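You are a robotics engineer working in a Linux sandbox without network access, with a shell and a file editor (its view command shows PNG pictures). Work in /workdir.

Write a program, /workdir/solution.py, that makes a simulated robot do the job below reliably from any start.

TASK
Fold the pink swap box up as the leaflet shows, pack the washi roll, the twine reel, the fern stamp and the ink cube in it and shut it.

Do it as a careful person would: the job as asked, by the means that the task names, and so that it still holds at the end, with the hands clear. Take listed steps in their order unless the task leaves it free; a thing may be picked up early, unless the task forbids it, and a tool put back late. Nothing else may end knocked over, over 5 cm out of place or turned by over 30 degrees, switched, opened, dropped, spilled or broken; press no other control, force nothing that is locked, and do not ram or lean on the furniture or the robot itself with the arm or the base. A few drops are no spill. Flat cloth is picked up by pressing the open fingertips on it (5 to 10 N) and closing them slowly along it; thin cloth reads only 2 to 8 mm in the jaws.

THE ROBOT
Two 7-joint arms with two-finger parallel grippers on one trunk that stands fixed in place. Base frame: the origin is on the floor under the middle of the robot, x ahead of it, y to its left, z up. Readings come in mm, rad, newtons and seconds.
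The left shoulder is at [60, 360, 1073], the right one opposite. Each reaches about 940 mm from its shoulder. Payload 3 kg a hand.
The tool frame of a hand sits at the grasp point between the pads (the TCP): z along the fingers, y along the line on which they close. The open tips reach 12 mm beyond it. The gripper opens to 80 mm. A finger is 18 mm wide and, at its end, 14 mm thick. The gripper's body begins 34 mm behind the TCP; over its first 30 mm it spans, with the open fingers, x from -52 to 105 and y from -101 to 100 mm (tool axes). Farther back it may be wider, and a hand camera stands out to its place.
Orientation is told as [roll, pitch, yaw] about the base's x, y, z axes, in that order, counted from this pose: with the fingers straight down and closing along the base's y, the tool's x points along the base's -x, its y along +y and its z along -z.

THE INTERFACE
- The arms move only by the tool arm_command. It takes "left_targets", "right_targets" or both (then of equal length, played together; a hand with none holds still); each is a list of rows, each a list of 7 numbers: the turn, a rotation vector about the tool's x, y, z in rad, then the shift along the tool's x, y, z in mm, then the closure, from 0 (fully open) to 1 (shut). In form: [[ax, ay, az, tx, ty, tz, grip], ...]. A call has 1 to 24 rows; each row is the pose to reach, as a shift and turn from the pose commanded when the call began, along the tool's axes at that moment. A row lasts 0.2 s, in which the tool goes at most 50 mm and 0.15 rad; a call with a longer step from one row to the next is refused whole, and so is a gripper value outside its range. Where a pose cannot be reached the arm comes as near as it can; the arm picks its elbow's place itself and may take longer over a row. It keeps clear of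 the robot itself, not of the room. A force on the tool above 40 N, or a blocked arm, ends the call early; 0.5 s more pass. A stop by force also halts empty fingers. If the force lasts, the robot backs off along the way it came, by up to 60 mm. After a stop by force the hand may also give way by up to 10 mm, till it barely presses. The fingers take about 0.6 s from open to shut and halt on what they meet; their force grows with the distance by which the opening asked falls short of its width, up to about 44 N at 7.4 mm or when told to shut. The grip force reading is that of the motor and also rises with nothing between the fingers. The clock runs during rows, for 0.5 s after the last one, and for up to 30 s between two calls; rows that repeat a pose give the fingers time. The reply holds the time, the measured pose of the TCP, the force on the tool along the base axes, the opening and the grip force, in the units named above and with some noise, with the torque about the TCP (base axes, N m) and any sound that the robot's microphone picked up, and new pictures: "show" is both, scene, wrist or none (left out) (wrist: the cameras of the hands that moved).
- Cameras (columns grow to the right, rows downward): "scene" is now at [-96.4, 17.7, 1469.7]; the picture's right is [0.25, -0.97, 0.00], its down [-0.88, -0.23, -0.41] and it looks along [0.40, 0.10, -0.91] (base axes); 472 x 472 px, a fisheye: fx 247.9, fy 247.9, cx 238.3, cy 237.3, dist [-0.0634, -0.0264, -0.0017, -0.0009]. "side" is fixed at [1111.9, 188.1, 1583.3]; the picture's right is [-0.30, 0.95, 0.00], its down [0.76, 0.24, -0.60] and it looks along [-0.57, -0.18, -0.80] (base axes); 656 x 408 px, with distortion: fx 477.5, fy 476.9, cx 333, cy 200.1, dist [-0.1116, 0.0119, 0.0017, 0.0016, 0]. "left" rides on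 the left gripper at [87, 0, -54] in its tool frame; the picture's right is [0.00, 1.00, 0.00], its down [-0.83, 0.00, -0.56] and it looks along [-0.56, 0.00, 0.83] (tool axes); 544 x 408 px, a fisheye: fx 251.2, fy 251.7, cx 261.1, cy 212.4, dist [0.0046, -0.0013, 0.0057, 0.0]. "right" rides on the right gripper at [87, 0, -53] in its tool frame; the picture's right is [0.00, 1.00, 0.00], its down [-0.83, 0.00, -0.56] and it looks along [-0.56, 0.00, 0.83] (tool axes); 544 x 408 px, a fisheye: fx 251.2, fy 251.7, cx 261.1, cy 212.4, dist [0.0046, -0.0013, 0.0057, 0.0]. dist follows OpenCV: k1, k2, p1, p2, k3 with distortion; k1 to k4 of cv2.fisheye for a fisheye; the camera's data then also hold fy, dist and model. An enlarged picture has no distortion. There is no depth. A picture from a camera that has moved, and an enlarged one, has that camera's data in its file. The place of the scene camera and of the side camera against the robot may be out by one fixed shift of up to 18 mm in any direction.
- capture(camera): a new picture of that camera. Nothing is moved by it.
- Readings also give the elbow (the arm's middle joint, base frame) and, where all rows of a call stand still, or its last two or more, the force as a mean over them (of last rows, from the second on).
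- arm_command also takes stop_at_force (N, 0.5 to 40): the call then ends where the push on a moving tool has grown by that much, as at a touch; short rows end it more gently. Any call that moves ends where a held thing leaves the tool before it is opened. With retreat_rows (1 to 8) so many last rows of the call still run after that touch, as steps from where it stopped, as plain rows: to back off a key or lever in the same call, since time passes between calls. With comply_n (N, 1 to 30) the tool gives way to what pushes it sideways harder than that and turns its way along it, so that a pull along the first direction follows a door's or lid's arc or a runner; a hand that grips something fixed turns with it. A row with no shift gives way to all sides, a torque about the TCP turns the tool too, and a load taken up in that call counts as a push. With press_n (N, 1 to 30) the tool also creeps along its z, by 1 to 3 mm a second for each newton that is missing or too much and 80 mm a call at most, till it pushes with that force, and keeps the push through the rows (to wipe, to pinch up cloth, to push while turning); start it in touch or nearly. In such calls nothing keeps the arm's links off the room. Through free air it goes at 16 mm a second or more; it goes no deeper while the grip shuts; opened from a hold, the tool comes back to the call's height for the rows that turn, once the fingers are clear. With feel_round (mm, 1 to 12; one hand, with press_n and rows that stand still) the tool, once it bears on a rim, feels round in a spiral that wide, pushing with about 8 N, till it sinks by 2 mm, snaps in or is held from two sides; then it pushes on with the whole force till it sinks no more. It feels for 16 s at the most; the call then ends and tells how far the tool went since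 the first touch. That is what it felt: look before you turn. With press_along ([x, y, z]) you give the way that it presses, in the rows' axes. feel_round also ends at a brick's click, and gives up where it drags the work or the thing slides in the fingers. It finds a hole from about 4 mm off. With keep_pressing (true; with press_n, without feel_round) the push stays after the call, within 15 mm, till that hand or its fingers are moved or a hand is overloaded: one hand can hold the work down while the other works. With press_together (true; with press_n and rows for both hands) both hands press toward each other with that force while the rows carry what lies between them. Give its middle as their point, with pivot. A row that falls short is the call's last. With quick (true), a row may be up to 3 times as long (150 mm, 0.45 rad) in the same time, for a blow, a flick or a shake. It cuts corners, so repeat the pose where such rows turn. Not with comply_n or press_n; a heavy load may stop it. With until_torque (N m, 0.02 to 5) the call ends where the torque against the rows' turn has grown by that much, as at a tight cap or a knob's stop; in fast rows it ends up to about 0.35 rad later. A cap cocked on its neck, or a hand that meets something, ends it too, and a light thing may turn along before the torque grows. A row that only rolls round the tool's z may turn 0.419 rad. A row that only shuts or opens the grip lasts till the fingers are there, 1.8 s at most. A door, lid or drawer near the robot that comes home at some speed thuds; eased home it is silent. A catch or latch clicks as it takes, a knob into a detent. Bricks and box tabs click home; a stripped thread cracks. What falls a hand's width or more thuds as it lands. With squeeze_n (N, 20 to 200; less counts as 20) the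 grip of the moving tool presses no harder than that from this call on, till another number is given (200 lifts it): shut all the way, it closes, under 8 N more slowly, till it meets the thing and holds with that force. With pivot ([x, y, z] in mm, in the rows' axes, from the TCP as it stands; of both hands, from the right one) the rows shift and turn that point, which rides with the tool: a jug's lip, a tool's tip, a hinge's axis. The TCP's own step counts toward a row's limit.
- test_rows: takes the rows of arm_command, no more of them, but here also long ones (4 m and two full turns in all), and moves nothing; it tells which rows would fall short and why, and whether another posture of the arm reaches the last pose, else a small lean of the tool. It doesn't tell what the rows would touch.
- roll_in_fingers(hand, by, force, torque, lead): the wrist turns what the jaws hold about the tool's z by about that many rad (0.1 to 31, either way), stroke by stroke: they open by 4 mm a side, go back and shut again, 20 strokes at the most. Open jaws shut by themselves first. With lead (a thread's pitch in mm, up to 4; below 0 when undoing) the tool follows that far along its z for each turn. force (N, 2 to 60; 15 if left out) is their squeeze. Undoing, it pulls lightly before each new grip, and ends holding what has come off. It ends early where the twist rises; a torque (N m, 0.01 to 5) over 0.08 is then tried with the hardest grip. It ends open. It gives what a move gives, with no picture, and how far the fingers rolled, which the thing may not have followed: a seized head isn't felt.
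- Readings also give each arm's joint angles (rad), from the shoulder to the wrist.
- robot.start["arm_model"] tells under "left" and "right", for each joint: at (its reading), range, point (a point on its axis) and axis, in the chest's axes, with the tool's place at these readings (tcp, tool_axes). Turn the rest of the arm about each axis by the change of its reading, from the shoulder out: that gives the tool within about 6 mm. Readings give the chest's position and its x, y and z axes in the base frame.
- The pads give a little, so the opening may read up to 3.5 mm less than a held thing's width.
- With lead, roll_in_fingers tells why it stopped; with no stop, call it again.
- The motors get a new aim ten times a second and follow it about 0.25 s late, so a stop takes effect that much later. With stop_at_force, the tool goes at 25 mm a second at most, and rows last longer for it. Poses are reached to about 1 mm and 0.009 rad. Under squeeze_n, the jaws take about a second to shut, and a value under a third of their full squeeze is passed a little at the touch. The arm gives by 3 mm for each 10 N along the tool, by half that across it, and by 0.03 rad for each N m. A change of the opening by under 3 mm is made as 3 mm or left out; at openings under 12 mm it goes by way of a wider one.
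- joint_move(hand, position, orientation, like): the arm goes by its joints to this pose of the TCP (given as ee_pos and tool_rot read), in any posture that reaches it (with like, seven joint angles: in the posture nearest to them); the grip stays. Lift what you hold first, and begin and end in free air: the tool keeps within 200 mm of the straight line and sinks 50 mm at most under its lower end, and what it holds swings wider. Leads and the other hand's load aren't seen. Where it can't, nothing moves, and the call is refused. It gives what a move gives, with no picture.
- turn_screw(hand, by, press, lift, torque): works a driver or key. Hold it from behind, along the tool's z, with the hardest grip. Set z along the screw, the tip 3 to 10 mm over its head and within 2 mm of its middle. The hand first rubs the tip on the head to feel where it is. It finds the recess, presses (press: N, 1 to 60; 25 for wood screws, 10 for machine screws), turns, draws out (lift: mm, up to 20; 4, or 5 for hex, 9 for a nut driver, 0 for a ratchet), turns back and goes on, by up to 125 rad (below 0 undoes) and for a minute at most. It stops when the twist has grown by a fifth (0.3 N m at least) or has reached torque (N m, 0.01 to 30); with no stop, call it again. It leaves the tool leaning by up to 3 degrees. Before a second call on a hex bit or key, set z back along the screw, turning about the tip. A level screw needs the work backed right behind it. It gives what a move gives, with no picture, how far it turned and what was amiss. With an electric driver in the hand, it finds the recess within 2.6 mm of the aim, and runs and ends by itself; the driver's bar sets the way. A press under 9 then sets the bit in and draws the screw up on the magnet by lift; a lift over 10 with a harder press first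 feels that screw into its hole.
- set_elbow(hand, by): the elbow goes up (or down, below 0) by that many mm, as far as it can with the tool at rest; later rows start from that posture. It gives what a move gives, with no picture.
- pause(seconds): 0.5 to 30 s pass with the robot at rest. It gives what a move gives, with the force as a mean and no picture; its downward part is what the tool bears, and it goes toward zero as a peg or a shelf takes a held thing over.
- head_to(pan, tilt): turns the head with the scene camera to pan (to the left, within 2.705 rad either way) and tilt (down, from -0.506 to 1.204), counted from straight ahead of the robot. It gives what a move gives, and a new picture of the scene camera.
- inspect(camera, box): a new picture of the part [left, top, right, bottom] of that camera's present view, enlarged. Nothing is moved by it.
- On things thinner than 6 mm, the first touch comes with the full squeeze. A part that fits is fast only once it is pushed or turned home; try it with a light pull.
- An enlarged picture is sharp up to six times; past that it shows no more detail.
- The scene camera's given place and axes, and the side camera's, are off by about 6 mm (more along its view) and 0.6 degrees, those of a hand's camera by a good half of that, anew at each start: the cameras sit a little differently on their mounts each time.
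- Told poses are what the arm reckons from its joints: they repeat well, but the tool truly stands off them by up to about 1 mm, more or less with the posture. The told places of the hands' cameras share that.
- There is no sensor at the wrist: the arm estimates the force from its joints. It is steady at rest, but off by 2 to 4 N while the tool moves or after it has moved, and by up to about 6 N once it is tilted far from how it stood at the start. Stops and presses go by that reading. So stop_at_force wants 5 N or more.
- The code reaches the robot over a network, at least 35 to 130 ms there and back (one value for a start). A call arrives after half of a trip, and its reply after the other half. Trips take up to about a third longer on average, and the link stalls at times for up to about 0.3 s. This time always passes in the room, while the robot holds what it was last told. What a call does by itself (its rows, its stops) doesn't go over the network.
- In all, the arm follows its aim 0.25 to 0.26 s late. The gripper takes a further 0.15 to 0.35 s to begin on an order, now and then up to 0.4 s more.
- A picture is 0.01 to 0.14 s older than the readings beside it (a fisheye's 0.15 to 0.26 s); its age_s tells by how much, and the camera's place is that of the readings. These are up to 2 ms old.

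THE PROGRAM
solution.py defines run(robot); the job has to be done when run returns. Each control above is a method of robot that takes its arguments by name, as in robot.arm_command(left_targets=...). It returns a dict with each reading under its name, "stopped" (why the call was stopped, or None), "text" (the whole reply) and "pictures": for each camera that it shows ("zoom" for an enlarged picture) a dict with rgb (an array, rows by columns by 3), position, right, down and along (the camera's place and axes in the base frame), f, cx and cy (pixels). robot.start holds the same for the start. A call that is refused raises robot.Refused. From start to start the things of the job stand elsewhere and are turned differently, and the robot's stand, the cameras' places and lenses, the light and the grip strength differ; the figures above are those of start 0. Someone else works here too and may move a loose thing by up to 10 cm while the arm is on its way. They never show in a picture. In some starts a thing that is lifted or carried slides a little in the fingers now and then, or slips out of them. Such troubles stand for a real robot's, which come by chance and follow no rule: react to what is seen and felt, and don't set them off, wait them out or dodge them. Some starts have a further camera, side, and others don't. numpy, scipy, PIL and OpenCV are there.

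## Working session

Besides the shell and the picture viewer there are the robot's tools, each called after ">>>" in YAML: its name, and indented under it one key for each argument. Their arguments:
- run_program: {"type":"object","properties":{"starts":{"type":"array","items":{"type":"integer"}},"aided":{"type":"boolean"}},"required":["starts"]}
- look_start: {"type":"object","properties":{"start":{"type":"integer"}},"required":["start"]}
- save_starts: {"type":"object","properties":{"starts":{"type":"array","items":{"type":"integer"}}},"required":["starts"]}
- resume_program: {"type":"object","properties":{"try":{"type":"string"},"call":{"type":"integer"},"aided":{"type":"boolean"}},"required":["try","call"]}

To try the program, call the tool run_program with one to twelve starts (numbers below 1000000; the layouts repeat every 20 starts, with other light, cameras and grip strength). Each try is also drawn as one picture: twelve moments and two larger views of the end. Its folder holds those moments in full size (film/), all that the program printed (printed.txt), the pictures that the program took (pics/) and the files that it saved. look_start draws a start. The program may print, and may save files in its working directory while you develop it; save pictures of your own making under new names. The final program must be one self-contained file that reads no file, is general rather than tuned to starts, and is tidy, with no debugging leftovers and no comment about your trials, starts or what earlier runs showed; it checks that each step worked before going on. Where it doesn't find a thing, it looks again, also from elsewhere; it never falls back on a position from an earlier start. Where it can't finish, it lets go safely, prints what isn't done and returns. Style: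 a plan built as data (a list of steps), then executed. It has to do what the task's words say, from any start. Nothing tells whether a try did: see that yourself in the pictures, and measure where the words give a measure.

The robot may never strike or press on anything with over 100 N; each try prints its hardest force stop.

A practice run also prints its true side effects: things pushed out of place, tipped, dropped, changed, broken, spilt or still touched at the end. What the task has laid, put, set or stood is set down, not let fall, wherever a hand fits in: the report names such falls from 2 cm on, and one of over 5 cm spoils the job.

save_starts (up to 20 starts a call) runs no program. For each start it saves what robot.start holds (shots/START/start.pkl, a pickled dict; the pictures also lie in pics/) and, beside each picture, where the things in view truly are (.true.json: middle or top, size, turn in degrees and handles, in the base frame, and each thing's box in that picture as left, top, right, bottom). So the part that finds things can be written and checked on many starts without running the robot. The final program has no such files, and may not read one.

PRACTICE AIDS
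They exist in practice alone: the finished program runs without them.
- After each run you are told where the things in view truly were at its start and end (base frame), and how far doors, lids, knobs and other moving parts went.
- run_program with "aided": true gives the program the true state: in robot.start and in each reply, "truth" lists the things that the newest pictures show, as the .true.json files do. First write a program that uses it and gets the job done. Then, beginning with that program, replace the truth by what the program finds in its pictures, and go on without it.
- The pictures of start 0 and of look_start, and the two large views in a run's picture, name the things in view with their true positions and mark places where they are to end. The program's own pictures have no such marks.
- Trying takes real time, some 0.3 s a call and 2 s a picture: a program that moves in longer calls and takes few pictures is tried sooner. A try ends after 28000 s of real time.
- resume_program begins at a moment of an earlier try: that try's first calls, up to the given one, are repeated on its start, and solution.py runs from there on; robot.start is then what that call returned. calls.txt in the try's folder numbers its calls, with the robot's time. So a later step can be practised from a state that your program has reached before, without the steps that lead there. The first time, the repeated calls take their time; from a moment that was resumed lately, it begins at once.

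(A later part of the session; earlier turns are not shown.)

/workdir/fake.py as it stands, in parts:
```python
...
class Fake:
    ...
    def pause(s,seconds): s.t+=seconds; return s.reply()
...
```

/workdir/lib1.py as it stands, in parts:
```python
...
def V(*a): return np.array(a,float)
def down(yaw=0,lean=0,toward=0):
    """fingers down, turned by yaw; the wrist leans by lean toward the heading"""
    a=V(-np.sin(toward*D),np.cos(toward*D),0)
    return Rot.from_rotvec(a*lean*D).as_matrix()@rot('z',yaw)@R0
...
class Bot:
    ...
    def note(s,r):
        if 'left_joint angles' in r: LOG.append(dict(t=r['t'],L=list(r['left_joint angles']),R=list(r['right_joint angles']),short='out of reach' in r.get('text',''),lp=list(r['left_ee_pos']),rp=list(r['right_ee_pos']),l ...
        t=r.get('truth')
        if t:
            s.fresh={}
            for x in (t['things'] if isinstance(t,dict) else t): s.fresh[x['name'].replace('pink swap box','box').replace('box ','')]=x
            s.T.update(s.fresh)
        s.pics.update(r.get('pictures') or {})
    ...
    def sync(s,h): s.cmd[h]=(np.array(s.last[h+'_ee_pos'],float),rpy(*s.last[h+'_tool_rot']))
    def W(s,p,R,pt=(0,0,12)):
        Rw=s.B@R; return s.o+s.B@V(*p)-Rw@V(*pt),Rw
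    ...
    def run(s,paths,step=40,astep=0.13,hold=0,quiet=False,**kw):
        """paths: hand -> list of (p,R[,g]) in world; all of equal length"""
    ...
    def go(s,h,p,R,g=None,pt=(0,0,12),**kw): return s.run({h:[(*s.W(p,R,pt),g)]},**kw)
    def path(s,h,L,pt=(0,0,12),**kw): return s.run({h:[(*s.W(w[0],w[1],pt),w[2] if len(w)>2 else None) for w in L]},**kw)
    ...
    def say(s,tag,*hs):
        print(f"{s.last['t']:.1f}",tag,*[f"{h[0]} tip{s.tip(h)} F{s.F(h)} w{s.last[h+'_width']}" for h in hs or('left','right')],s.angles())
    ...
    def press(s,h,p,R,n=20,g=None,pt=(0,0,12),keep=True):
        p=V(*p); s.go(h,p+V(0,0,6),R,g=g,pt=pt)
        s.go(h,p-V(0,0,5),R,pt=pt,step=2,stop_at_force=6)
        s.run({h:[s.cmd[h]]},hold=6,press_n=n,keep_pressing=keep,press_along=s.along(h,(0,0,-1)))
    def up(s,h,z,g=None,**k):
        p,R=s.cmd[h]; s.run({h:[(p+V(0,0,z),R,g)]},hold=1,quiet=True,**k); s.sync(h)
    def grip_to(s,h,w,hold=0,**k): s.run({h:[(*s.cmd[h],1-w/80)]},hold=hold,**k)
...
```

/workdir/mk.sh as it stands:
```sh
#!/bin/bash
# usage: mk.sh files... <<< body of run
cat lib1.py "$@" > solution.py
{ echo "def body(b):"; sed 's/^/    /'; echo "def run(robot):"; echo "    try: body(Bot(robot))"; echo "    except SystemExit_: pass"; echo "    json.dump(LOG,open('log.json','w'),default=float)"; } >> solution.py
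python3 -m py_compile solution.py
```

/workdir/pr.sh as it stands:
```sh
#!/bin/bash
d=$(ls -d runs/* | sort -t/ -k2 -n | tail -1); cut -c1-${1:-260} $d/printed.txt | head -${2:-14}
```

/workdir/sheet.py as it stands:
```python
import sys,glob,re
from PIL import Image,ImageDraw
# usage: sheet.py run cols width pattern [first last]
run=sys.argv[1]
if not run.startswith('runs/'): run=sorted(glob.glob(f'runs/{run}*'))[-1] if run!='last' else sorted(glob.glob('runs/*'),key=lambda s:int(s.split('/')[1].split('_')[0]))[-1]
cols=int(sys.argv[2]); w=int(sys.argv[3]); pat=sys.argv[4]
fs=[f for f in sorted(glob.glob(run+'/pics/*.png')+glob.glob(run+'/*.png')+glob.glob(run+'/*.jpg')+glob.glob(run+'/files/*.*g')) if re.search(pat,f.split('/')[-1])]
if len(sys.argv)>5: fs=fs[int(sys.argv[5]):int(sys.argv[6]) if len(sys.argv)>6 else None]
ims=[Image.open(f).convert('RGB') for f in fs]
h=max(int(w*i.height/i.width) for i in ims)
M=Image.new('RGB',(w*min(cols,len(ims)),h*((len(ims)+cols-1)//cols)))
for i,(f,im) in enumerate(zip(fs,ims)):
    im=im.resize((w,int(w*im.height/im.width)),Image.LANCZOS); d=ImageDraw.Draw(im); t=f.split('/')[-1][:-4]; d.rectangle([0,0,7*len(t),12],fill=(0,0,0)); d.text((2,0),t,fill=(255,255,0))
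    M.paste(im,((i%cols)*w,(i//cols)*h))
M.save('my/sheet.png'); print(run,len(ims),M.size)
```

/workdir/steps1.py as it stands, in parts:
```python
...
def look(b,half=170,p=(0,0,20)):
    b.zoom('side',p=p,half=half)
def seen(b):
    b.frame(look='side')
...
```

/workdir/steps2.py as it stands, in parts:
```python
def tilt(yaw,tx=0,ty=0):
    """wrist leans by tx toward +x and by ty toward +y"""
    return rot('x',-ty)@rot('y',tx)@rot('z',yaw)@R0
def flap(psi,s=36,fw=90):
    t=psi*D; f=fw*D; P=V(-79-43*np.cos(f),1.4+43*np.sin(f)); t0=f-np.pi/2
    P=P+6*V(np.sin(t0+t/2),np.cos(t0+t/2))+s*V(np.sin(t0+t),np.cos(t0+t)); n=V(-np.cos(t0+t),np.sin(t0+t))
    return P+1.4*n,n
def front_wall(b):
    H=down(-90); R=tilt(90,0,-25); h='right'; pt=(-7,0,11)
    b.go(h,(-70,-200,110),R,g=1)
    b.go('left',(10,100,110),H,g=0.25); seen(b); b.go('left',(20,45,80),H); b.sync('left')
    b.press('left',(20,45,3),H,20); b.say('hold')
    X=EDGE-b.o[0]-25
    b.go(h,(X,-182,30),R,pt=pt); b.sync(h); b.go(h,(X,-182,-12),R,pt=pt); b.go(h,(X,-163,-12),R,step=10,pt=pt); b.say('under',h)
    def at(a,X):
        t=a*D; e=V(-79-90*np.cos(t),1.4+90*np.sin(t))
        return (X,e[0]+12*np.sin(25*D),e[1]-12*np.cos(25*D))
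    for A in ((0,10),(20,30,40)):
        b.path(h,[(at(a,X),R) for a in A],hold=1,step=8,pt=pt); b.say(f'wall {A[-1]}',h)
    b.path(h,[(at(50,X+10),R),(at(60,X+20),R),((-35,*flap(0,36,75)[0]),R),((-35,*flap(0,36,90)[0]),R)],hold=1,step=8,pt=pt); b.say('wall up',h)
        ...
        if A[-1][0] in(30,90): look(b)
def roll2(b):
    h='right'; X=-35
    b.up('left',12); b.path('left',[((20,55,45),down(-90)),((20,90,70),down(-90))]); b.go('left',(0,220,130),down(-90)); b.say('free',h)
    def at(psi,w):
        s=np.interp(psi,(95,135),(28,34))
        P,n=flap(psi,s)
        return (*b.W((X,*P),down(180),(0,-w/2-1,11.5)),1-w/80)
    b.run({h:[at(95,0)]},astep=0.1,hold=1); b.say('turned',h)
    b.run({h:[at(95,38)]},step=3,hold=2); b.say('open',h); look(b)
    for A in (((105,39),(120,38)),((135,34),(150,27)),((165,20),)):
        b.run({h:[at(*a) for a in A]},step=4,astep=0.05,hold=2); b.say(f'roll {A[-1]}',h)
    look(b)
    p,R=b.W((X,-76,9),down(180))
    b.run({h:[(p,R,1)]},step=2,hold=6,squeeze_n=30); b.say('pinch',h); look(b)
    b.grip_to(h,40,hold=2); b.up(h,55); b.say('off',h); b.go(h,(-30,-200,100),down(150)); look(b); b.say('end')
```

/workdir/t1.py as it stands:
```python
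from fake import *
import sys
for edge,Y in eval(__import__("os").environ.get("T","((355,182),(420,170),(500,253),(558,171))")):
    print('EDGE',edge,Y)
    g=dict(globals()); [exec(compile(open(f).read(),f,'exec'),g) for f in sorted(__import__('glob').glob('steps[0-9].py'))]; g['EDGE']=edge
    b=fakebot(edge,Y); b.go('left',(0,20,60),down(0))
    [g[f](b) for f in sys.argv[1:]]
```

View /workdir/my/sheet.png

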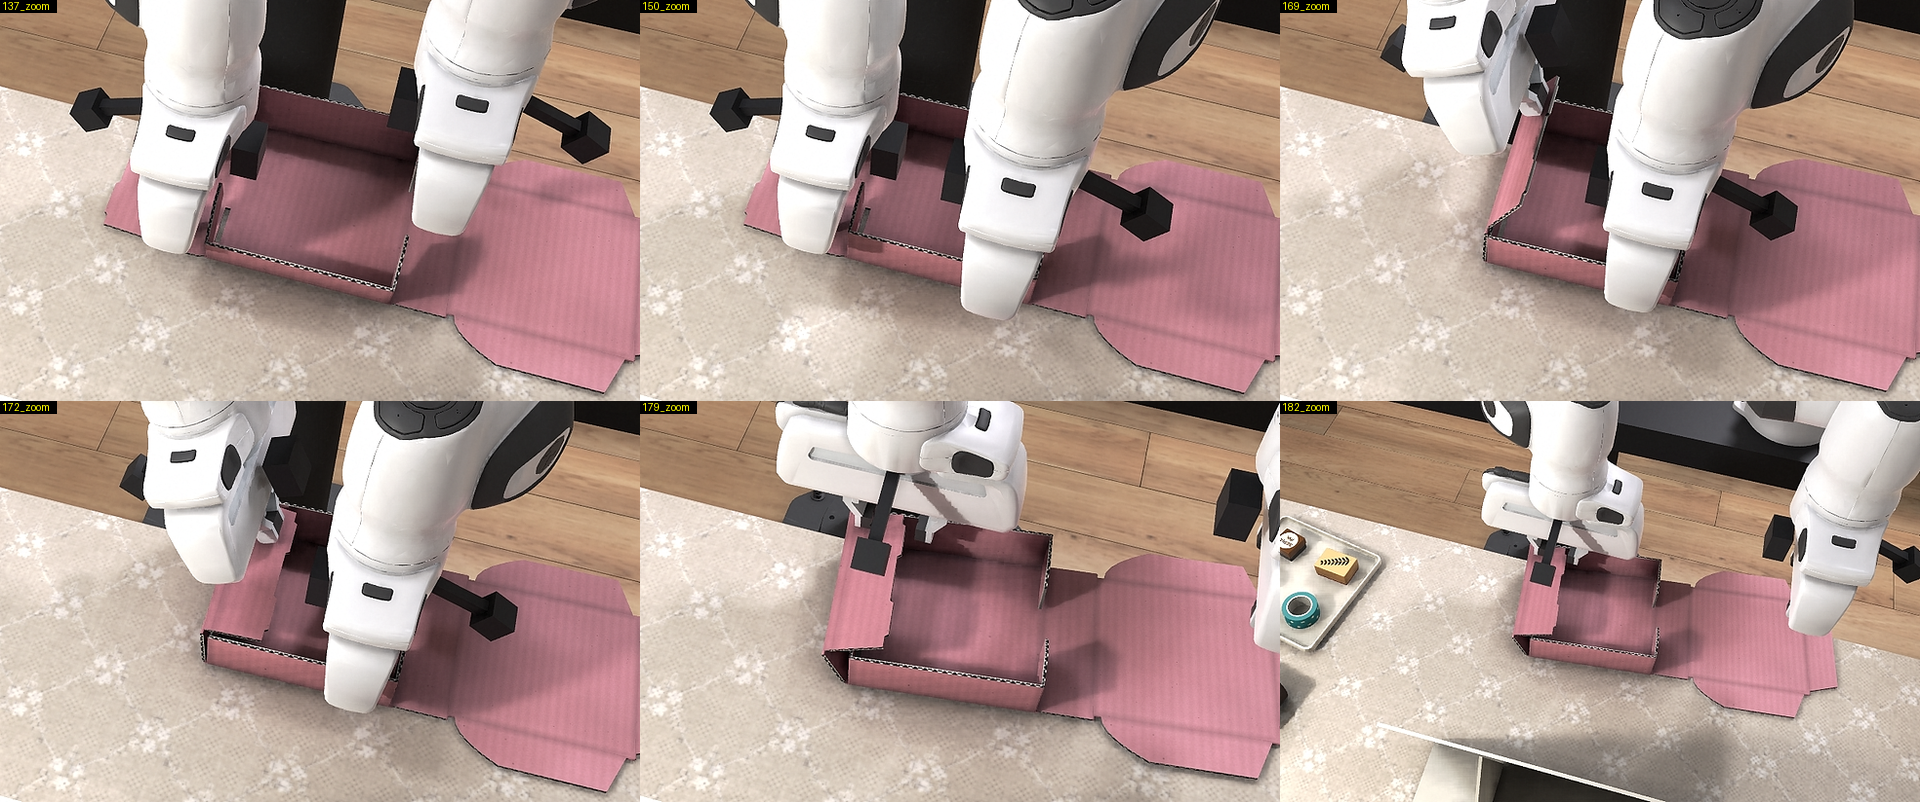

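```bash
cd /workdir; grep -n "251\.\|249\." runs/029_start0/calls.txt; python3 - <<'E'
s=open('steps2.py').read()
s=s[:s.index('def roll2')].replace("b.go(h,(X,-163,-12)","b.go(h,(X,-166,-12)")+'''def roll_off(b):
    h='right'; X=-35; R=tilt(90,0,-25); pt=(-7,0,11)
    b.note(b.r.pause(seconds=5)); b.say('held',h)
    b.path(h,[((X,*flap(60,34)[0]),R),((X,-80,85),R),((X,-130,100),R)],pt=pt,step=10); b.say('off',h)
    b.up('left',60); look(b)
def jaws(P,ya,ty,X):
    """finger B's inner corner at P, finger A's at ya"""
    w=(P[0]-ya)/np.cos(ty*D)
    return ((X,*P),tilt(180,0,ty),(0,-w/2,12)),1-w/80
def roll2(b):
    h='right'; X=0; H=down(-90,15,90)
    b.go('left',(12,100,70),H,g=0.25); seen(b); b.press('left',(12,100,5),H,15); b.say('hold')
    def at(psi,ya,ty,s=28,fw=90):
        P,n=flap(psi,s,fw); u=V(np.cos(ty*D),-np.sin(ty*D))
        if n@u<0: P=P-12*u
        a,g=jaws(P,ya,ty,X); return (*b.W(*a),g)
    b.go(h,(X,-160,100),tilt(180,0,-20),g=0.4); b.sync(h)
    for A in (((50,-175,-20,30,40),(55,-145,-20,30,60)),((65,-120,-20,30,80),(75,-104,-20,30,88)),((85,-84,-20),(90,-80.4,-20)),((105,-80.4,-18),(120,-80.4,-15)),((135,-80.4,-10,31),(150,-80.4,-5,34)),((163,-80.4,0,34),)):
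        b.run({h:[at(*a) for a in A]},step=4,astep=0.05,hold=2); b.say(f'roll {A[-1]}',h)
        if A[-1][0] in(90,150): look(b)
    p,R=b.W((X,-76,9),down(180))
    b.run({h:[(p,R,1)]},step=2,hold=6,squeeze_n=30); b.say('pinch',h); look(b)
    b.grip_to(h,40,hold=2); b.up(h,55); b.say('off',h); b.go(h,(-30,-200,100),down(150)); b.up('left',70); look(b); b.say('end')
'''
open('steps2.py','w').write(s)
E
python3 t1.py front_wall roll1 roll_off roll2 | grep -v "roll1\|front_w"; ./mk.sh steps1.py steps2.py <<'E'
seen(b); roll_off(b); roll2(b)
E
```

```text
140:140 249.5 s arm_command
141:141 251.2 s arm_command
142:142 251.3 s inspect
EDGE 355 182
   roll_off:29 right gap (47, 'wrist', 'lbox') err 0 lim (0.55, 'right', 4) low (63, 'right', 'cam')
   roll2:44 right gap (43, 'j6', 'body') err 0 lim (0.64, 'right', 7) low (63, 'right', 'body')
   roll2:44 right gap (35, 'j6', 'body') err 0 lim (0.76, 'right', 7) low (58, 'right', 'body')
   roll2:44 right gap (36, 'j6', 'body') err 0 lim (0.77, 'right', 6) low (53, 'right', 'body')
   roll2:44 right gap (39, 'lbox', 'body') err 0 lim (0.85, 'right', 4) low (54, 'right', 'body')
   roll2:44 right gap (35, 'lbox', 'body') err 0 lim (0.92, 'right', 4) low (58, 'right', 'body')
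   roll2:47 right gap (36, 'lbox', 'body') err 0 lim (0.93, 'right', 4) low (56, 'right', 'body')
   roll2:48 right gap (39, 'lbox', 'body') err 0 lim (0.93, 'right', 4) low (56, 'right', 'body')
   roll2:48 right gap (15, 'j6', 'body') err 0 lim (0.91, 'right', 4) low (83, 'right', 'body')
   roll2:48 right gap (29, 'j6', 'body') err 0 lim (0.5, 'right', 4) low (118, 'right', 'body')
EDGE 420 170
   roll_off:29 right gap (47, 'wrist', 'lbox') err 0 lim (0.65, 'right', 4) low (63, 'right', 'cam')
   roll2:44 right gap (39, 'lbox', 'body') err 0 lim (0.92, 'right', 6) low (54, 'right', 'body')
   roll2:44 right gap (35, 'lbox', 'body') err 0 lim (1.04, 'right', 4) low (58, 'right', 'body')
   roll2:47 right gap (36, 'lbox', 'body') err 0 lim (1.05, 'right', 4) low (56, 'right', 'body')
   roll2:48 right gap (39, 'lbox', 'body') err 0 lim (1.05, 'right', 4) low (56, 'right', 'body')
   roll2:48 right gap (31, 'j6', 'body') err 0 lim (1.03, 'right', 4) low (83, 'right', 'body')
   roll2:48 right gap (47, 'j6', 'body') err 0 lim (0.62, 'right', 4) low (118, 'right', 'body')
EDGE 500 253
   roll_off:29 right gap (46, 'j6', 'lbox') err 0 lim (0.96, 'right', 6) low (63, 'right', 'cam')
   roll2:44 right gap (39, 'lbox', 'body') err 0 lim (0.83, 'right', 2) low (54, 'right', 'body')
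   roll2:44 right gap (35, 'lbox', 'body') err 0 lim (0.81, 'right', 2) low (58, 'right', 'body')
   roll2:47 right gap (36, 'lbox', 'body') err 0 lim (0.81, 'right', 2) low (56, 'right', 'body')
   roll2:48 right gap (39, 'lbox', 'body') err 0 lim (0.81, 'right', 2) low (56, 'right', 'body')
   roll2:48 right gap (32, 'j6', 'body') err 0 lim (0.86, 'right', 2) low (83, 'right', 'body')
   roll2:48 right gap (48, 'j6', 'body') err 0 lim (0.99, 'right', 2) low (118, 'right', 'body')
EDGE 558 171
   roll_off:29 right gap (47, 'wrist', 'lbox') err 0 lim (1.01, 'right', 4) low (63, 'right', 'cam')
   roll2:44 right gap (39, 'lbox', 'body') err 0 lim (0.88, 'right', 2) low (54, 'right', 'body')
   roll2:44 right gap (35, 'lbox', 'body') err 0 lim (0.85, 'right', 2) low (58, 'right', 'body')
   roll2:47 right gap (36, 'lbox', 'body') err 0 lim (0.85, 'right', 2) low (56, 'right', 'body')
   roll2:48 right gap (39, 'lbox', 'body') err 0 lim (0.85, 'right', 2) low (56, 'right', 'body')
   roll2:48 right gap (44, 'lbox', 'body') err 0 lim (0.91, 'right', 2) low (83, 'right', 'body')
```

>>> resume_program:
  try: "runs/029_start0"
  call: 142
  aided: true

```text
start 0: the program ran to its end; ended at 296 s after 26 calls; force stops 0; side effects: none; picture: runs/030_start0/film.png
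truly, at the start (base frame, mm): pink swap box middle [646.0, 144.0, 761.0], turned -1.0 degrees; washi roll middle [679.0, -223.0, 774.0], turned -100.0 degrees; pink swap box inside top [646.0, 146.0, 763.0], turned -1.0 degrees; twine reel middle [665.0, -301.0, 779.0], turned -100.0 degrees; fern stamp middle [601.0, -209.0, 775.0], turned -96.0 degrees; ink cube middle [587.0, -287.0, 774.0], turned -105.0 degrees; pink swap box back wall middle [647.0, 245.0, 761.0], turned to -0.0 degrees (shut 90.0, open 0.0); box leaflet middle [855.0, 217.0, 883.0], turned -89.0 degrees; pink swap box right side middle [742.0, 143.0, 761.0], turned to 0.0 degrees (shut 90.0, open 0.0); pink swap box left side middle [551.0, 145.0, 761.0], turned to 0.0 degrees (shut 90.0, open 0.0); pink swap box right back ear middle [743.0, 243.0, 761.0], turned to 0.0 degrees (shut 90.0, open 0.0); pink swap box left back ear middle [552.0, 245.0, 761.0], turned to 0.0 degrees (shut 90.0, open 0.0); pink swap box front wall middle [645.0, 43.0, 761.0], turned to -0.0 degrees (shut 90.0, open 0.0); pink swap box lid middle [648.0, 340.0, 761.0], turned to 0.0 degrees (shut 90.0, open 0.0); pink swap box wall top middle [645.0, 19.0, 761.0], turned to 0.0 degrees (shut 90.0, open 0.0); pink swap box right lid wing middle [734.0, 342.0, 761.0], turned to 0.0 degrees (shut 90.0, open 0.0)
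truly, at the end (base frame, mm): pink swap box middle [549.0, 140.0, 762.0], turned 2.0 degrees; washi roll middle [679.0, -223.0, 774.0], turned -100.0 degrees; pink swap box inside top [549.0, 142.0, 763.0], turned 2.0 degrees; twine reel middle [665.0, -301.0, 779.0], turned -100.0 degrees; fern stamp middle [601.0, -209.0, 775.0], turned -96.0 degrees; ink cube middle [587.0, -287.0, 774.0], turned -105.0 degrees; pink swap box right back ear middle [597.0, 219.0, 784.0], turned to 87.8 degrees (shut 90.0, open 0.0); pink swap box back wall middle [546.0, 241.0, 762.0], turned to -0.0 degrees (shut 90.0, open 0.0); pink swap box left back ear middle [496.0, 214.0, 784.0], turned to 92.0 degrees (shut 90.0, open 0.0); pink swap box lid middle [542.0, 337.0, 761.0], turned to 0.0 degrees (shut 90.0, open 0.0); pink swap box wall top middle [553.0, 36.0, 798.0], turned to 55.4 degrees (shut 90.0, open 0.0); pink swap box inner wall middle [552.0, 55.0, 812.0], turned to 43.2 degrees (shut 90.0, open 0.0); pink swap box right side middle [624.0, 143.0, 783.0], turned to 86.4 degrees (shut 90.0, open 0.0); pink swap box right lid wing middle [628.0, 342.0, 762.0], turned to 0.0 degrees (shut 90.0, open 0.0); pink swap box front wall middle [552.0, 48.0, 778.0], turned to 51.3 degrees (shut 90.0, open 0.0); pink swap box left side middle [474.0, 138.0, 783.0], turned to 87.2 degrees (shut 90.0, open 0.0)
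truly, parts that move: pink swap box back wall turns from 90 (shut) to 0 (open) degrees: -0 at the start, -0.2 to 0.2 on the way, -0 at the end; pink swap box right side turns from 90 (shut) to 0 (open) degrees: 0 at the start, 0 to 92.1 on the way, 86.4 at the end; pink swap box left side turns from 90 (shut) to 0 (open) degrees: 0 at the start, 0 to 91 on the way, 87.2 at the end; pink swap box right back ear turns from 90 (shut) to 0 (open) degrees: 0 at the start, 0 to 87.8 on the way, 87.8 at the end; pink swap box left back ear turns from 90 (shut) to 0 (open) degrees: 0 at the start, 0 to 92.1 on the way, 92 at the end; pink swap box front wall turns from 90 (shut) to 0 (open) degrees: -0 at the start, -0 to 90.6 on the way, 51.3 at the end; pink swap box lid turns from 90 (shut) to 0 (open) degrees: 0 at the start, 0 to 0.1 on the way, 0 at the end; pink swap box wall top turns from 90 (shut) to 0 (open) degrees: 0 at the start, 0 to 97.5 on the way, 55.4 at the end
| box [549.0, 140.0, 761.0] 2.0 tilt 0
266.9 hold l tip[11.8 99.9  5.4] F[-4.2  0.  14.9] w59.8 r tip[ -34.8 -137.1   92.3] F[-0.1 -2.1 -1.7] w0.0 frontwall=49.5 innerwall=7.0 Lbackear=92.1 Lfrontear=89.1 Rbackear=87.8 Rside=86.4 walltop=46.9 | box [549.0, 140.0, 761.0] 2.0 tilt 0
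275.1 roll (55, -145, -20, 30, 60) r tip[   0.3 -122.3   60.4] F[-0.4 -1.1 -0.8] w47.9 frontwall=60.0 innerwall=7.0 Lbackear=92.1 Lfrontear=89.1 Rbackear=87.8 Rfrontear=88.9 Rside=86.4 walltop=47.6 | box [549.0, 140.0, 762.0] 2.0 tilt 0
278.7 roll (75, -104, -20, 30, 88) r tip[  0.7 -76.2  49.6] F[-1.5 -2.4  1.1] w58.7 frontwall=87.9 innerwall=8.9 Lbackear=92.1 Lfrontear=89.5 Rbackear=87.8 Rfrontear=89.6 Rside=86.4 walltop=61.6 | box [549.0, 140.0, 761.0] 2.0 tilt 0
280.4 roll (90, -80.4, -20) r tip[  1.3 -64.1  45.7] F[-2.2 -1.2  4.2] w36.0 frontwall=88.6 innerwall=11.3 Lbackear=92.1 Lfrontear=90.8 Rbackear=87.8 Rfrontear=92.8 Rside=86.5 walltop=71.8 | box [549.0, 140.0, 761.0] 2.0 tilt 0
282.3 roll (120, -80.4, -15) r tip[  1.4 -64.7  31.7] F[-0.6  0.3  3.4] w33.1 frontwall=89.9 innerwall=15.4 Lbackear=92.1 Lfrontear=91.4 Rbackear=87.8 Rfrontear=93.0 Rside=90.3 walltop=96.1 | box [549.0, 140.0, 761.0] 2.0 tilt 0
   STOP stopped in row 5 (right hand): the held thing left the tool; the commanded pose is now the measured one
284.0 roll (150, -80.4, -5, 34) r tip[  2.  -67.5  19.9] F[-0.5  0.6  1.8] w24.5 frontwall=90.1 innerwall=49.3 Lbackear=92.1 Lfrontear=90.8 Rbackear=87.8 Rfrontear=91.8 Rside=90.4 walltop=97.5 | box [549.0, 140.0, 761.0] 2.0 tilt 0
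   OFF right 6.7
286.0 roll (163, -80.4, 0, 34) r tip[  2.2 -70.5  19.5] F[0.1 1.8 9.9] w19.8 frontwall=89.1 innerwall=60.1 Lbackear=92.0 Lfrontear=89.5 Rbackear=87.8 Rfrontear=89.9 Rside=90.4 walltop=97.2 | box [549.0, 140.0, 761.0] 2.0 tilt 0
   OFF right 11.1
288.5 pinch r tip[  2.1 -71.4  19.1] F[-0.8  6.1 15.9] w17.3 frontwall=88.5 innerwall=73.8 Lbackear=92.0 Lfrontear=89.5 Rbackear=87.8 Rfrontear=89.5 Rside=88.9 walltop=88.3 | box [549.0, 140.0, 761.0] 2.0 tilt 0
   OFF right 11.2
292.1 off r tip[  0.1 -76.5  64.5] F[-1.3 -0.2 -2.2] w40.3 frontwall=51.3 innerwall=43.2 Lbackear=92.0 Lfrontear=88.3 Rbackear=87.8 Rfrontear=88.3 Rside=86.5 walltop=55.4 | box [549.0, 140.0, 761.0] 2.0 tilt 0
295.6 end l tip[ 12.2 100.4  68.2] F[ 1.1  0.4 -1. ] w59.8 r tip[ -29.8 -199.4   99.8] F[-3.1  0.1  0.2] w40.3 frontwall=51.3 innerwall=43.2 Lbackear=92.0 Lside=87.2 Rbackear=87.8 Rside=86.4 walltop=55.4 | box [549.0, 140.0, 762.0] 2.0 tilt 0
```

```bash
cd /workdir; ./pr.sh 260 5; python3 sheet.py last 3 640 'zoom' -6
```

```text
251.3 held r tip[-39.4 -48.6  49.6] F[1.1 1.2 8.8] w0.0 frontwall=85.4 innerwall=17.9 Lbackear=92.1 Lfrontear=89.3 Lside=87.8 Rbackear=87.8 Rfrontear=90.6 Rside=87.5 walltop=83.4 | box [549.0, 140.0, 761.0] 2.0 tilt 0
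   OFF right 4.1
259.9 off r tip[ -35.2 -137.6   92.4] F[-0.3 -0.5 -1.6] w0.0 frontwall=49.5 innerwall=7.1 Lbackear=92.1 Lfrontear=89.1 Lside=87.2 Rbackear=87.8 Rfrontear=88.9 Rside=86.4 walltop=46.9 | box [549.0, 140.0, 761.0] 2.0 tilt 0
266.9 hold l tip[11.8 99.9  5.4] F[-4.2  0.  14.9] w59.8 r tip[ -34.8 -137.1   92.3] F[-0.1 -2.1 -1.7] w0.0 frontwall=49.5 innerwall=7.0 Lbackear=92.1 Lfrontear=89.1 Rbackear=87.8 Rside=86.4 walltop=46.9 | box [549.0, 140.0, 761.0] 2.0 tilt 0
275.1 roll (55, -145, -20, 30, 60) r tip[   0.3 -122.3   60.4] F[-0.4 -1.1 -0.8] w47.9 frontwall=60.0 innerwall=7.0 Lbackear=92.1 Lfrontear=89.1 Rbackear=87.8 Rfrontear=88.9 Rside=86.4 walltop=47.6 | box [549.0, 140.0, 762.0] 2.0 tilt 0
runs/030_start0 6 (1920, 802)
```

View /workdir/my/sheet.png

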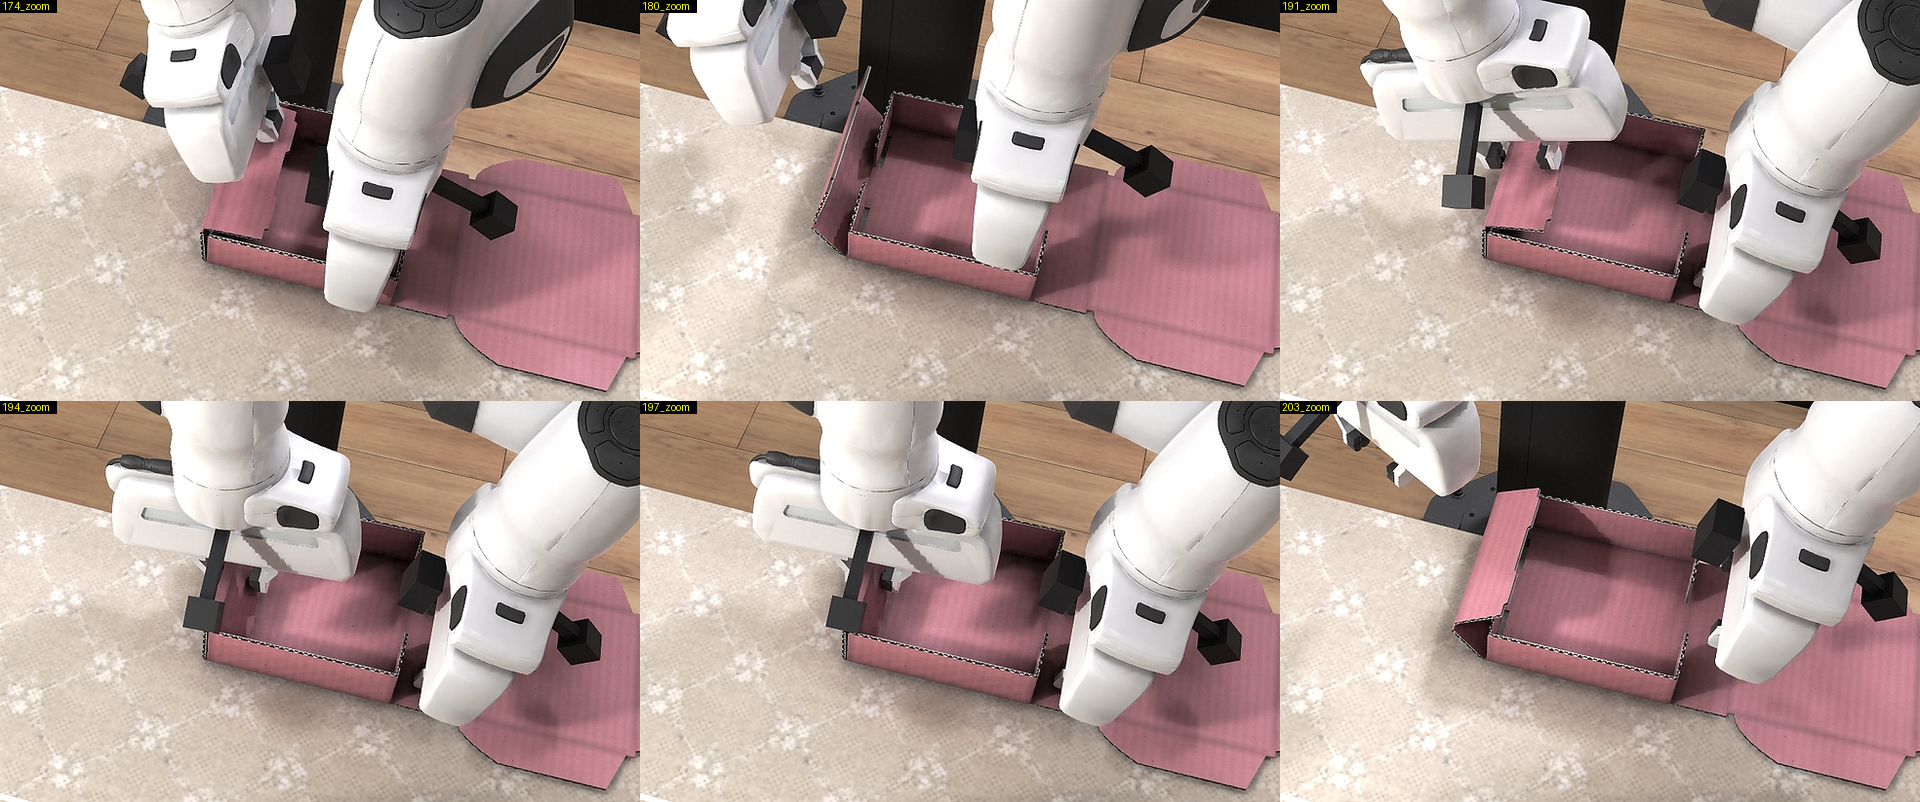

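```bash
cd /workdir; ls; cat lib1.py; cat mk.sh; cat pr.sh
```

```text
__pycache__
arm.py
fake.py
lay.py
lib0.py
lib1.py
mk.sh
my
pics
pr.sh
runs
sheet.py
shots
solution.py
start0
steps1.py
steps2.py
t1.py
viz.py
import numpy as np, cv2, time, json
from scipy.spatial.transform import Rotation as Rot
from PIL import Image
np.set_printoptions(precision=1,suppress=True,linewidth=200)
R0=np.diag([-1.,1.,-1.]); D=np.pi/180
def rpy(r,p,y): return Rot.from_euler('xyz',[r,p,y]).as_matrix()@R0
def rot(ax,deg): return Rot.from_euler(ax,deg,degrees=True).as_matrix()
def V(*a): return np.array(a,float)
def down(yaw=0,lean=0,toward=0):
    """fingers down, turned by yaw; the wrist leans by lean toward the heading"""
    a=V(-np.sin(toward*D),np.cos(toward*D),0)
    return Rot.from_rotvec(a*lean*D).as_matrix()@rot('z',yaw)@R0
def project(pic,P):
    P=np.atleast_2d(np.array(P,float))-np.array(pic['position'])
    x,y,z=P@np.array(pic['right']),P@np.array(pic['down']),P@np.array(pic['along'])
    f=pic['f']; fy=pic.get('fy',f); m=pic.get('model')
    if m=='fisheye':
        r=np.hypot(x,y)+1e-9; th=np.arctan2(r,z); k=pic['dist']
        d=th*(1+k[0]*th**2+k[1]*th**4+k[2]*th**6+k[3]*th**8)
        u,v=x/r*d,y/r*d
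    else:
        u,v=x/z,y/z
        if m is not None:
            k1,k2,p1,p2,k3=pic['dist']; r2=u*u+v*v; g=1+k1*r2+k2*r2**2+k3*r2**3
            u,v=u*g+2*p1*u*v+p2*(r2+2*u*u),v*g+p1*(r2+2*v*v)+2*p2*u*v
    return np.stack([f*u+pic['cx'],fy*v+pic['cy']],1)
LOG=[]
class SystemExit_(Exception): pass
class Bot:
    def __init__(s,robot):
        s.r=robot; s.last=robot.start; s.cmd={}; s.grip={}; s.pics=dict(robot.start.get('pictures') or {}); s.T={}; s.n=0
        s.o=V(0,0,0); s.B=np.eye(3)
        for h in('left','right'):
            s.sync(h); w=s.last[h+'_width']; s.grip[h]=1-w/80 if 1<w<79 else float(w<=1)
        s.note(s.last)
    def note(s,r):
        if 'left_joint angles' in r: LOG.append(dict(t=r['t'],L=list(r['left_joint angles']),R=list(r['right_joint angles']),short='out of reach' in r.get('text',''),lp=list(r['left_ee_pos']),rp=list(r['right_ee_pos']),lr=list(r['left_tool_rot']),rr=list(r['right_tool_rot'])))
        t=r.get('truth')
        if t:
            s.fresh={}
            for x in (t['things'] if isinstance(t,dict) else t): s.fresh[x['name'].replace('pink swap box','box').replace('box ','')]=x
            s.T.update(s.fresh)
        s.pics.update(r.get('pictures') or {})
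    def frame(s):
        t=s.T['box']; s.o=V(*t['centre'][:2],760); yaw=t['yaw']
        s.B=rot('z',yaw)
    def sync(s,h): s.cmd[h]=(np.array(s.last[h+'_ee_pos'],float),rpy(*s.last[h+'_tool_rot']))
    def W(s,p,R,pt=(0,0,12)):
        Rw=s.B@R; return s.o+s.B@V(*p)-Rw@V(*pt),Rw
    def tip(s,h,pt=(0,0,12)):
        return s.B.T@(V(*s.last[h+'_ee_pos'])+rpy(*s.last[h+'_tool_rot'])@V(*pt)-s.o)
    def F(s,h): return s.B.T@V(*s.last[h+'_contact_force'])
    def run(s,paths,step=40,astep=0.13,hold=0,quiet=False,**kw):
        """paths: hand -> list of (p,R[,g]) in world; all of equal length"""
        rows={h:[] for h in paths}; cur={h:(*s.cmd[h],s.grip[h]) for h in paths}
        for k in range(len(next(iter(paths.values())))):
            n=1;seg={}
            for h in paths:
                w=paths[h][k]; p0,Ra,g0=cur[h]; g=w[2] if len(w)>2 and w[2] is not None else g0
                rv=Rot.from_matrix(Ra.T@w[1]).as_rotvec(); seg[h]=(p0,Ra,g0,w[0]-p0,rv,g); cur[h]=(w[0],w[1],g)
                n=max(n,int(np.ceil(max(np.linalg.norm(w[0]-p0)/step,np.linalg.norm(rv)/astep)-1e-6)))
            for h,(p0,Ra,g0,dp,rv,g) in seg.items():
                rows[h]+=[(p0+dp*i/n,Ra@Rot.from_rotvec(rv*i/n).as_matrix(),g0+(g-g0)*i/n) for i in range(1,n+1)]
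        for h in rows: rows[h]+=[rows[h][-1]]*hold
        N=len(next(iter(rows.values())))
        for i in range(0,N,24):
            a={}
            for h in rows:
                pc,Rc=s.cmd[h]
                a[h+'_targets']=[[float(x) for x in (*Rot.from_matrix(Rc.T@Q).as_rotvec(),*(Rc.T@(q-pc)),min(1,max(0,g)))] for q,Q,g in rows[h][i:i+24]]
            s.last=s.r.arm_command(**a,**kw); s.note(s.last)
            for h in rows: s.cmd[h]=rows[h][i:i+24][-1][:2]; s.grip[h]=rows[h][i:i+24][-1][2]
            ex=[l for l in s.last['text'].split('\n') if not l.startswith(('t:','left_','right_','chest','head','left joints','right joints'))]
            ex=[l for l in ex if not l.startswith('stopped')]
            ex=[l for l in ex if not l.startswith('stops so far')]
            if ex: print('   >>',ex)
            if any('out of reach' in l for l in ex) or (s.last['stopped'] and 'passed its limit' in s.last['stopped']): s.say('ABORT '+str(s.last['stopped'])[:100]); s.zoom('side',half=260); raise SystemExit_()
            if s.last['stopped'] or 'press_n' in kw or 'comply_n' in kw:
                for h in rows: s.sync(h)
                if s.last['stopped']: (None if 'stop_at_force' in kw and 'as much as' in s.last['stopped'] else print('   STOP',s.last['stopped'][:150])); break
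        for h in rows:
            e=np.linalg.norm(V(*s.last[h+'_ee_pos'])-s.cmd[h][0])
            if e>4 and not quiet: print('   OFF',h,round(e,1))
        return s.last
    def go(s,h,p,R,g=None,pt=(0,0,12),**kw): return s.run({h:[(*s.W(p,R,pt),g)]},**kw)
    def path(s,h,L,pt=(0,0,12),**kw): return s.run({h:[(*s.W(w[0],w[1],pt),w[2] if len(w)>2 else None) for w in L]},**kw)
    def zoom(s,cam,p=(0,0,20),half=130,name=None):
        if cam in('left','right'):
            s.note(s.r.capture(camera=cam))
        pic=s.pics[cam]; P=s.o+s.B@V(*p)
        u,v=project(pic,P)[0]; half=half*pic['f']/np.linalg.norm(P-pic['position'])
        h,w=pic['rgb'].shape[:2]; half=min(half,h/2-1)
        u=min(max(u,half),w-half); v=min(max(v,half),h-half)
        r=s.r.inspect(camera=cam,box=[int(u-half),int(v-half),int(u+half),int(v+half)]); s.note(r)
        return r['pictures']['zoom']
    def angles(s):
        return ' '.join(f"{k.replace('right ','R').replace('left ','L').replace(' ','')}={v['now']:.1f}" for k,v in sorted(s.fresh.items()) if 'now' in v and abs(v['now'])>0.4)+(f" | box {s.fresh['box']['centre']} {s.fresh['box']['yaw']} tilt {s.fresh['box']['tilt']}" if 'box' in s.fresh else '')
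    def say(s,tag,*hs):
        print(f"{s.last['t']:.1f}",tag,*[f"{h[0]} tip{s.tip(h)} F{s.F(h)} w{s.last[h+'_width']}" for h in hs or('left','right')],s.angles())
    def along(s,h,d): return [float(x) for x in s.cmd[h][1].T@s.B@V(*d)]
    def hold(s,h,n=20):
        s.run({h:[s.cmd[h]]},hold=8,press_n=n,keep_pressing=True,press_along=s.along(h,(0,0,-1)))
    def frame(s,look=None):
        if look: s.note(s.r.capture(camera=look))
        M={'back wall':(0,79),'front wall':(0,-79),'left side':(-74,0.5),'right side':(74,0.5)}
        F=s.fresh if 'box' in s.fresh else s.T
        A=[(0,0)];Bp=[F['box']['centre'][:2]]
        for k,v in M.items():
            if k in F: A.append(v);Bp.append(F[k]['pivot'][:2])
        A=V(*A);Bp=V(*Bp); a=A-A.mean(0); c=Bp-Bp.mean(0)
        y0=F['box']['yaw']*D
        yaw=np.arctan2((a[:,0]*c[:,1]-a[:,1]*c[:,0]).sum(),(a*c).sum()) if len(A)>1 else y0
        yaw=np.clip(yaw,y0-.5*D,y0+.5*D)
        s.yaw=yaw/D; s.B=rot('z',s.yaw); s.o=V(*(Bp.mean(0)-s.B[:2,:2]@A.mean(0)),760)
    def press(s,h,p,R,n=20,g=None,pt=(0,0,12),keep=True):
        p=V(*p); s.go(h,p+V(0,0,6),R,g=g,pt=pt)
        s.go(h,p-V(0,0,5),R,pt=pt,step=2,stop_at_force=6)
        s.run({h:[s.cmd[h]]},hold=6,press_n=n,keep_pressing=keep,press_along=s.along(h,(0,0,-1)))
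    def up(s,h,z,g=None,**k):
        p,R=s.cmd[h]; s.run({h:[(p+V(0,0,z),R,g)]},hold=1,quiet=True,**k); s.sync(h)
    def grip_to(s,h,w,hold=0,**k): s.run({h:[(*s.cmd[h],1-w/80)]},hold=hold,**k)
    def drag(s,h,goal,yaw,at=(0,20)):
        s.go(h,(*at,80),down(0),g=0)
        s.press(h,(*at,3),down(0),8,keep=False)
        p,R=s.cmd[h]; Q=rot('z',yaw-s.yaw); q=V(*goal,760)+Q@(p-s.o)
        s.run({h:[(q,Q@R)]},step=12,astep=0.04,hold=2,press_n=8)
        s.up(h,20,step=10)
#!/bin/bash
# usage: mk.sh files... <<< body of run
cat lib1.py "$@" > solution.py
{ echo "def body(b):"; sed 's/^/    /'; echo "def run(robot):"; echo "    try: body(Bot(robot))"; echo "    except SystemExit_: pass"; echo "    json.dump(LOG,open('log.json','w'),default=float)"; } >> solution.py
python3 -m py_compile solution.py
#!/bin/bash
d=$(ls -d runs/* | sort -t/ -k2 -n | tail -1); cut -c1-${1:-260} $d/printed.txt | head -${2:-14}
```

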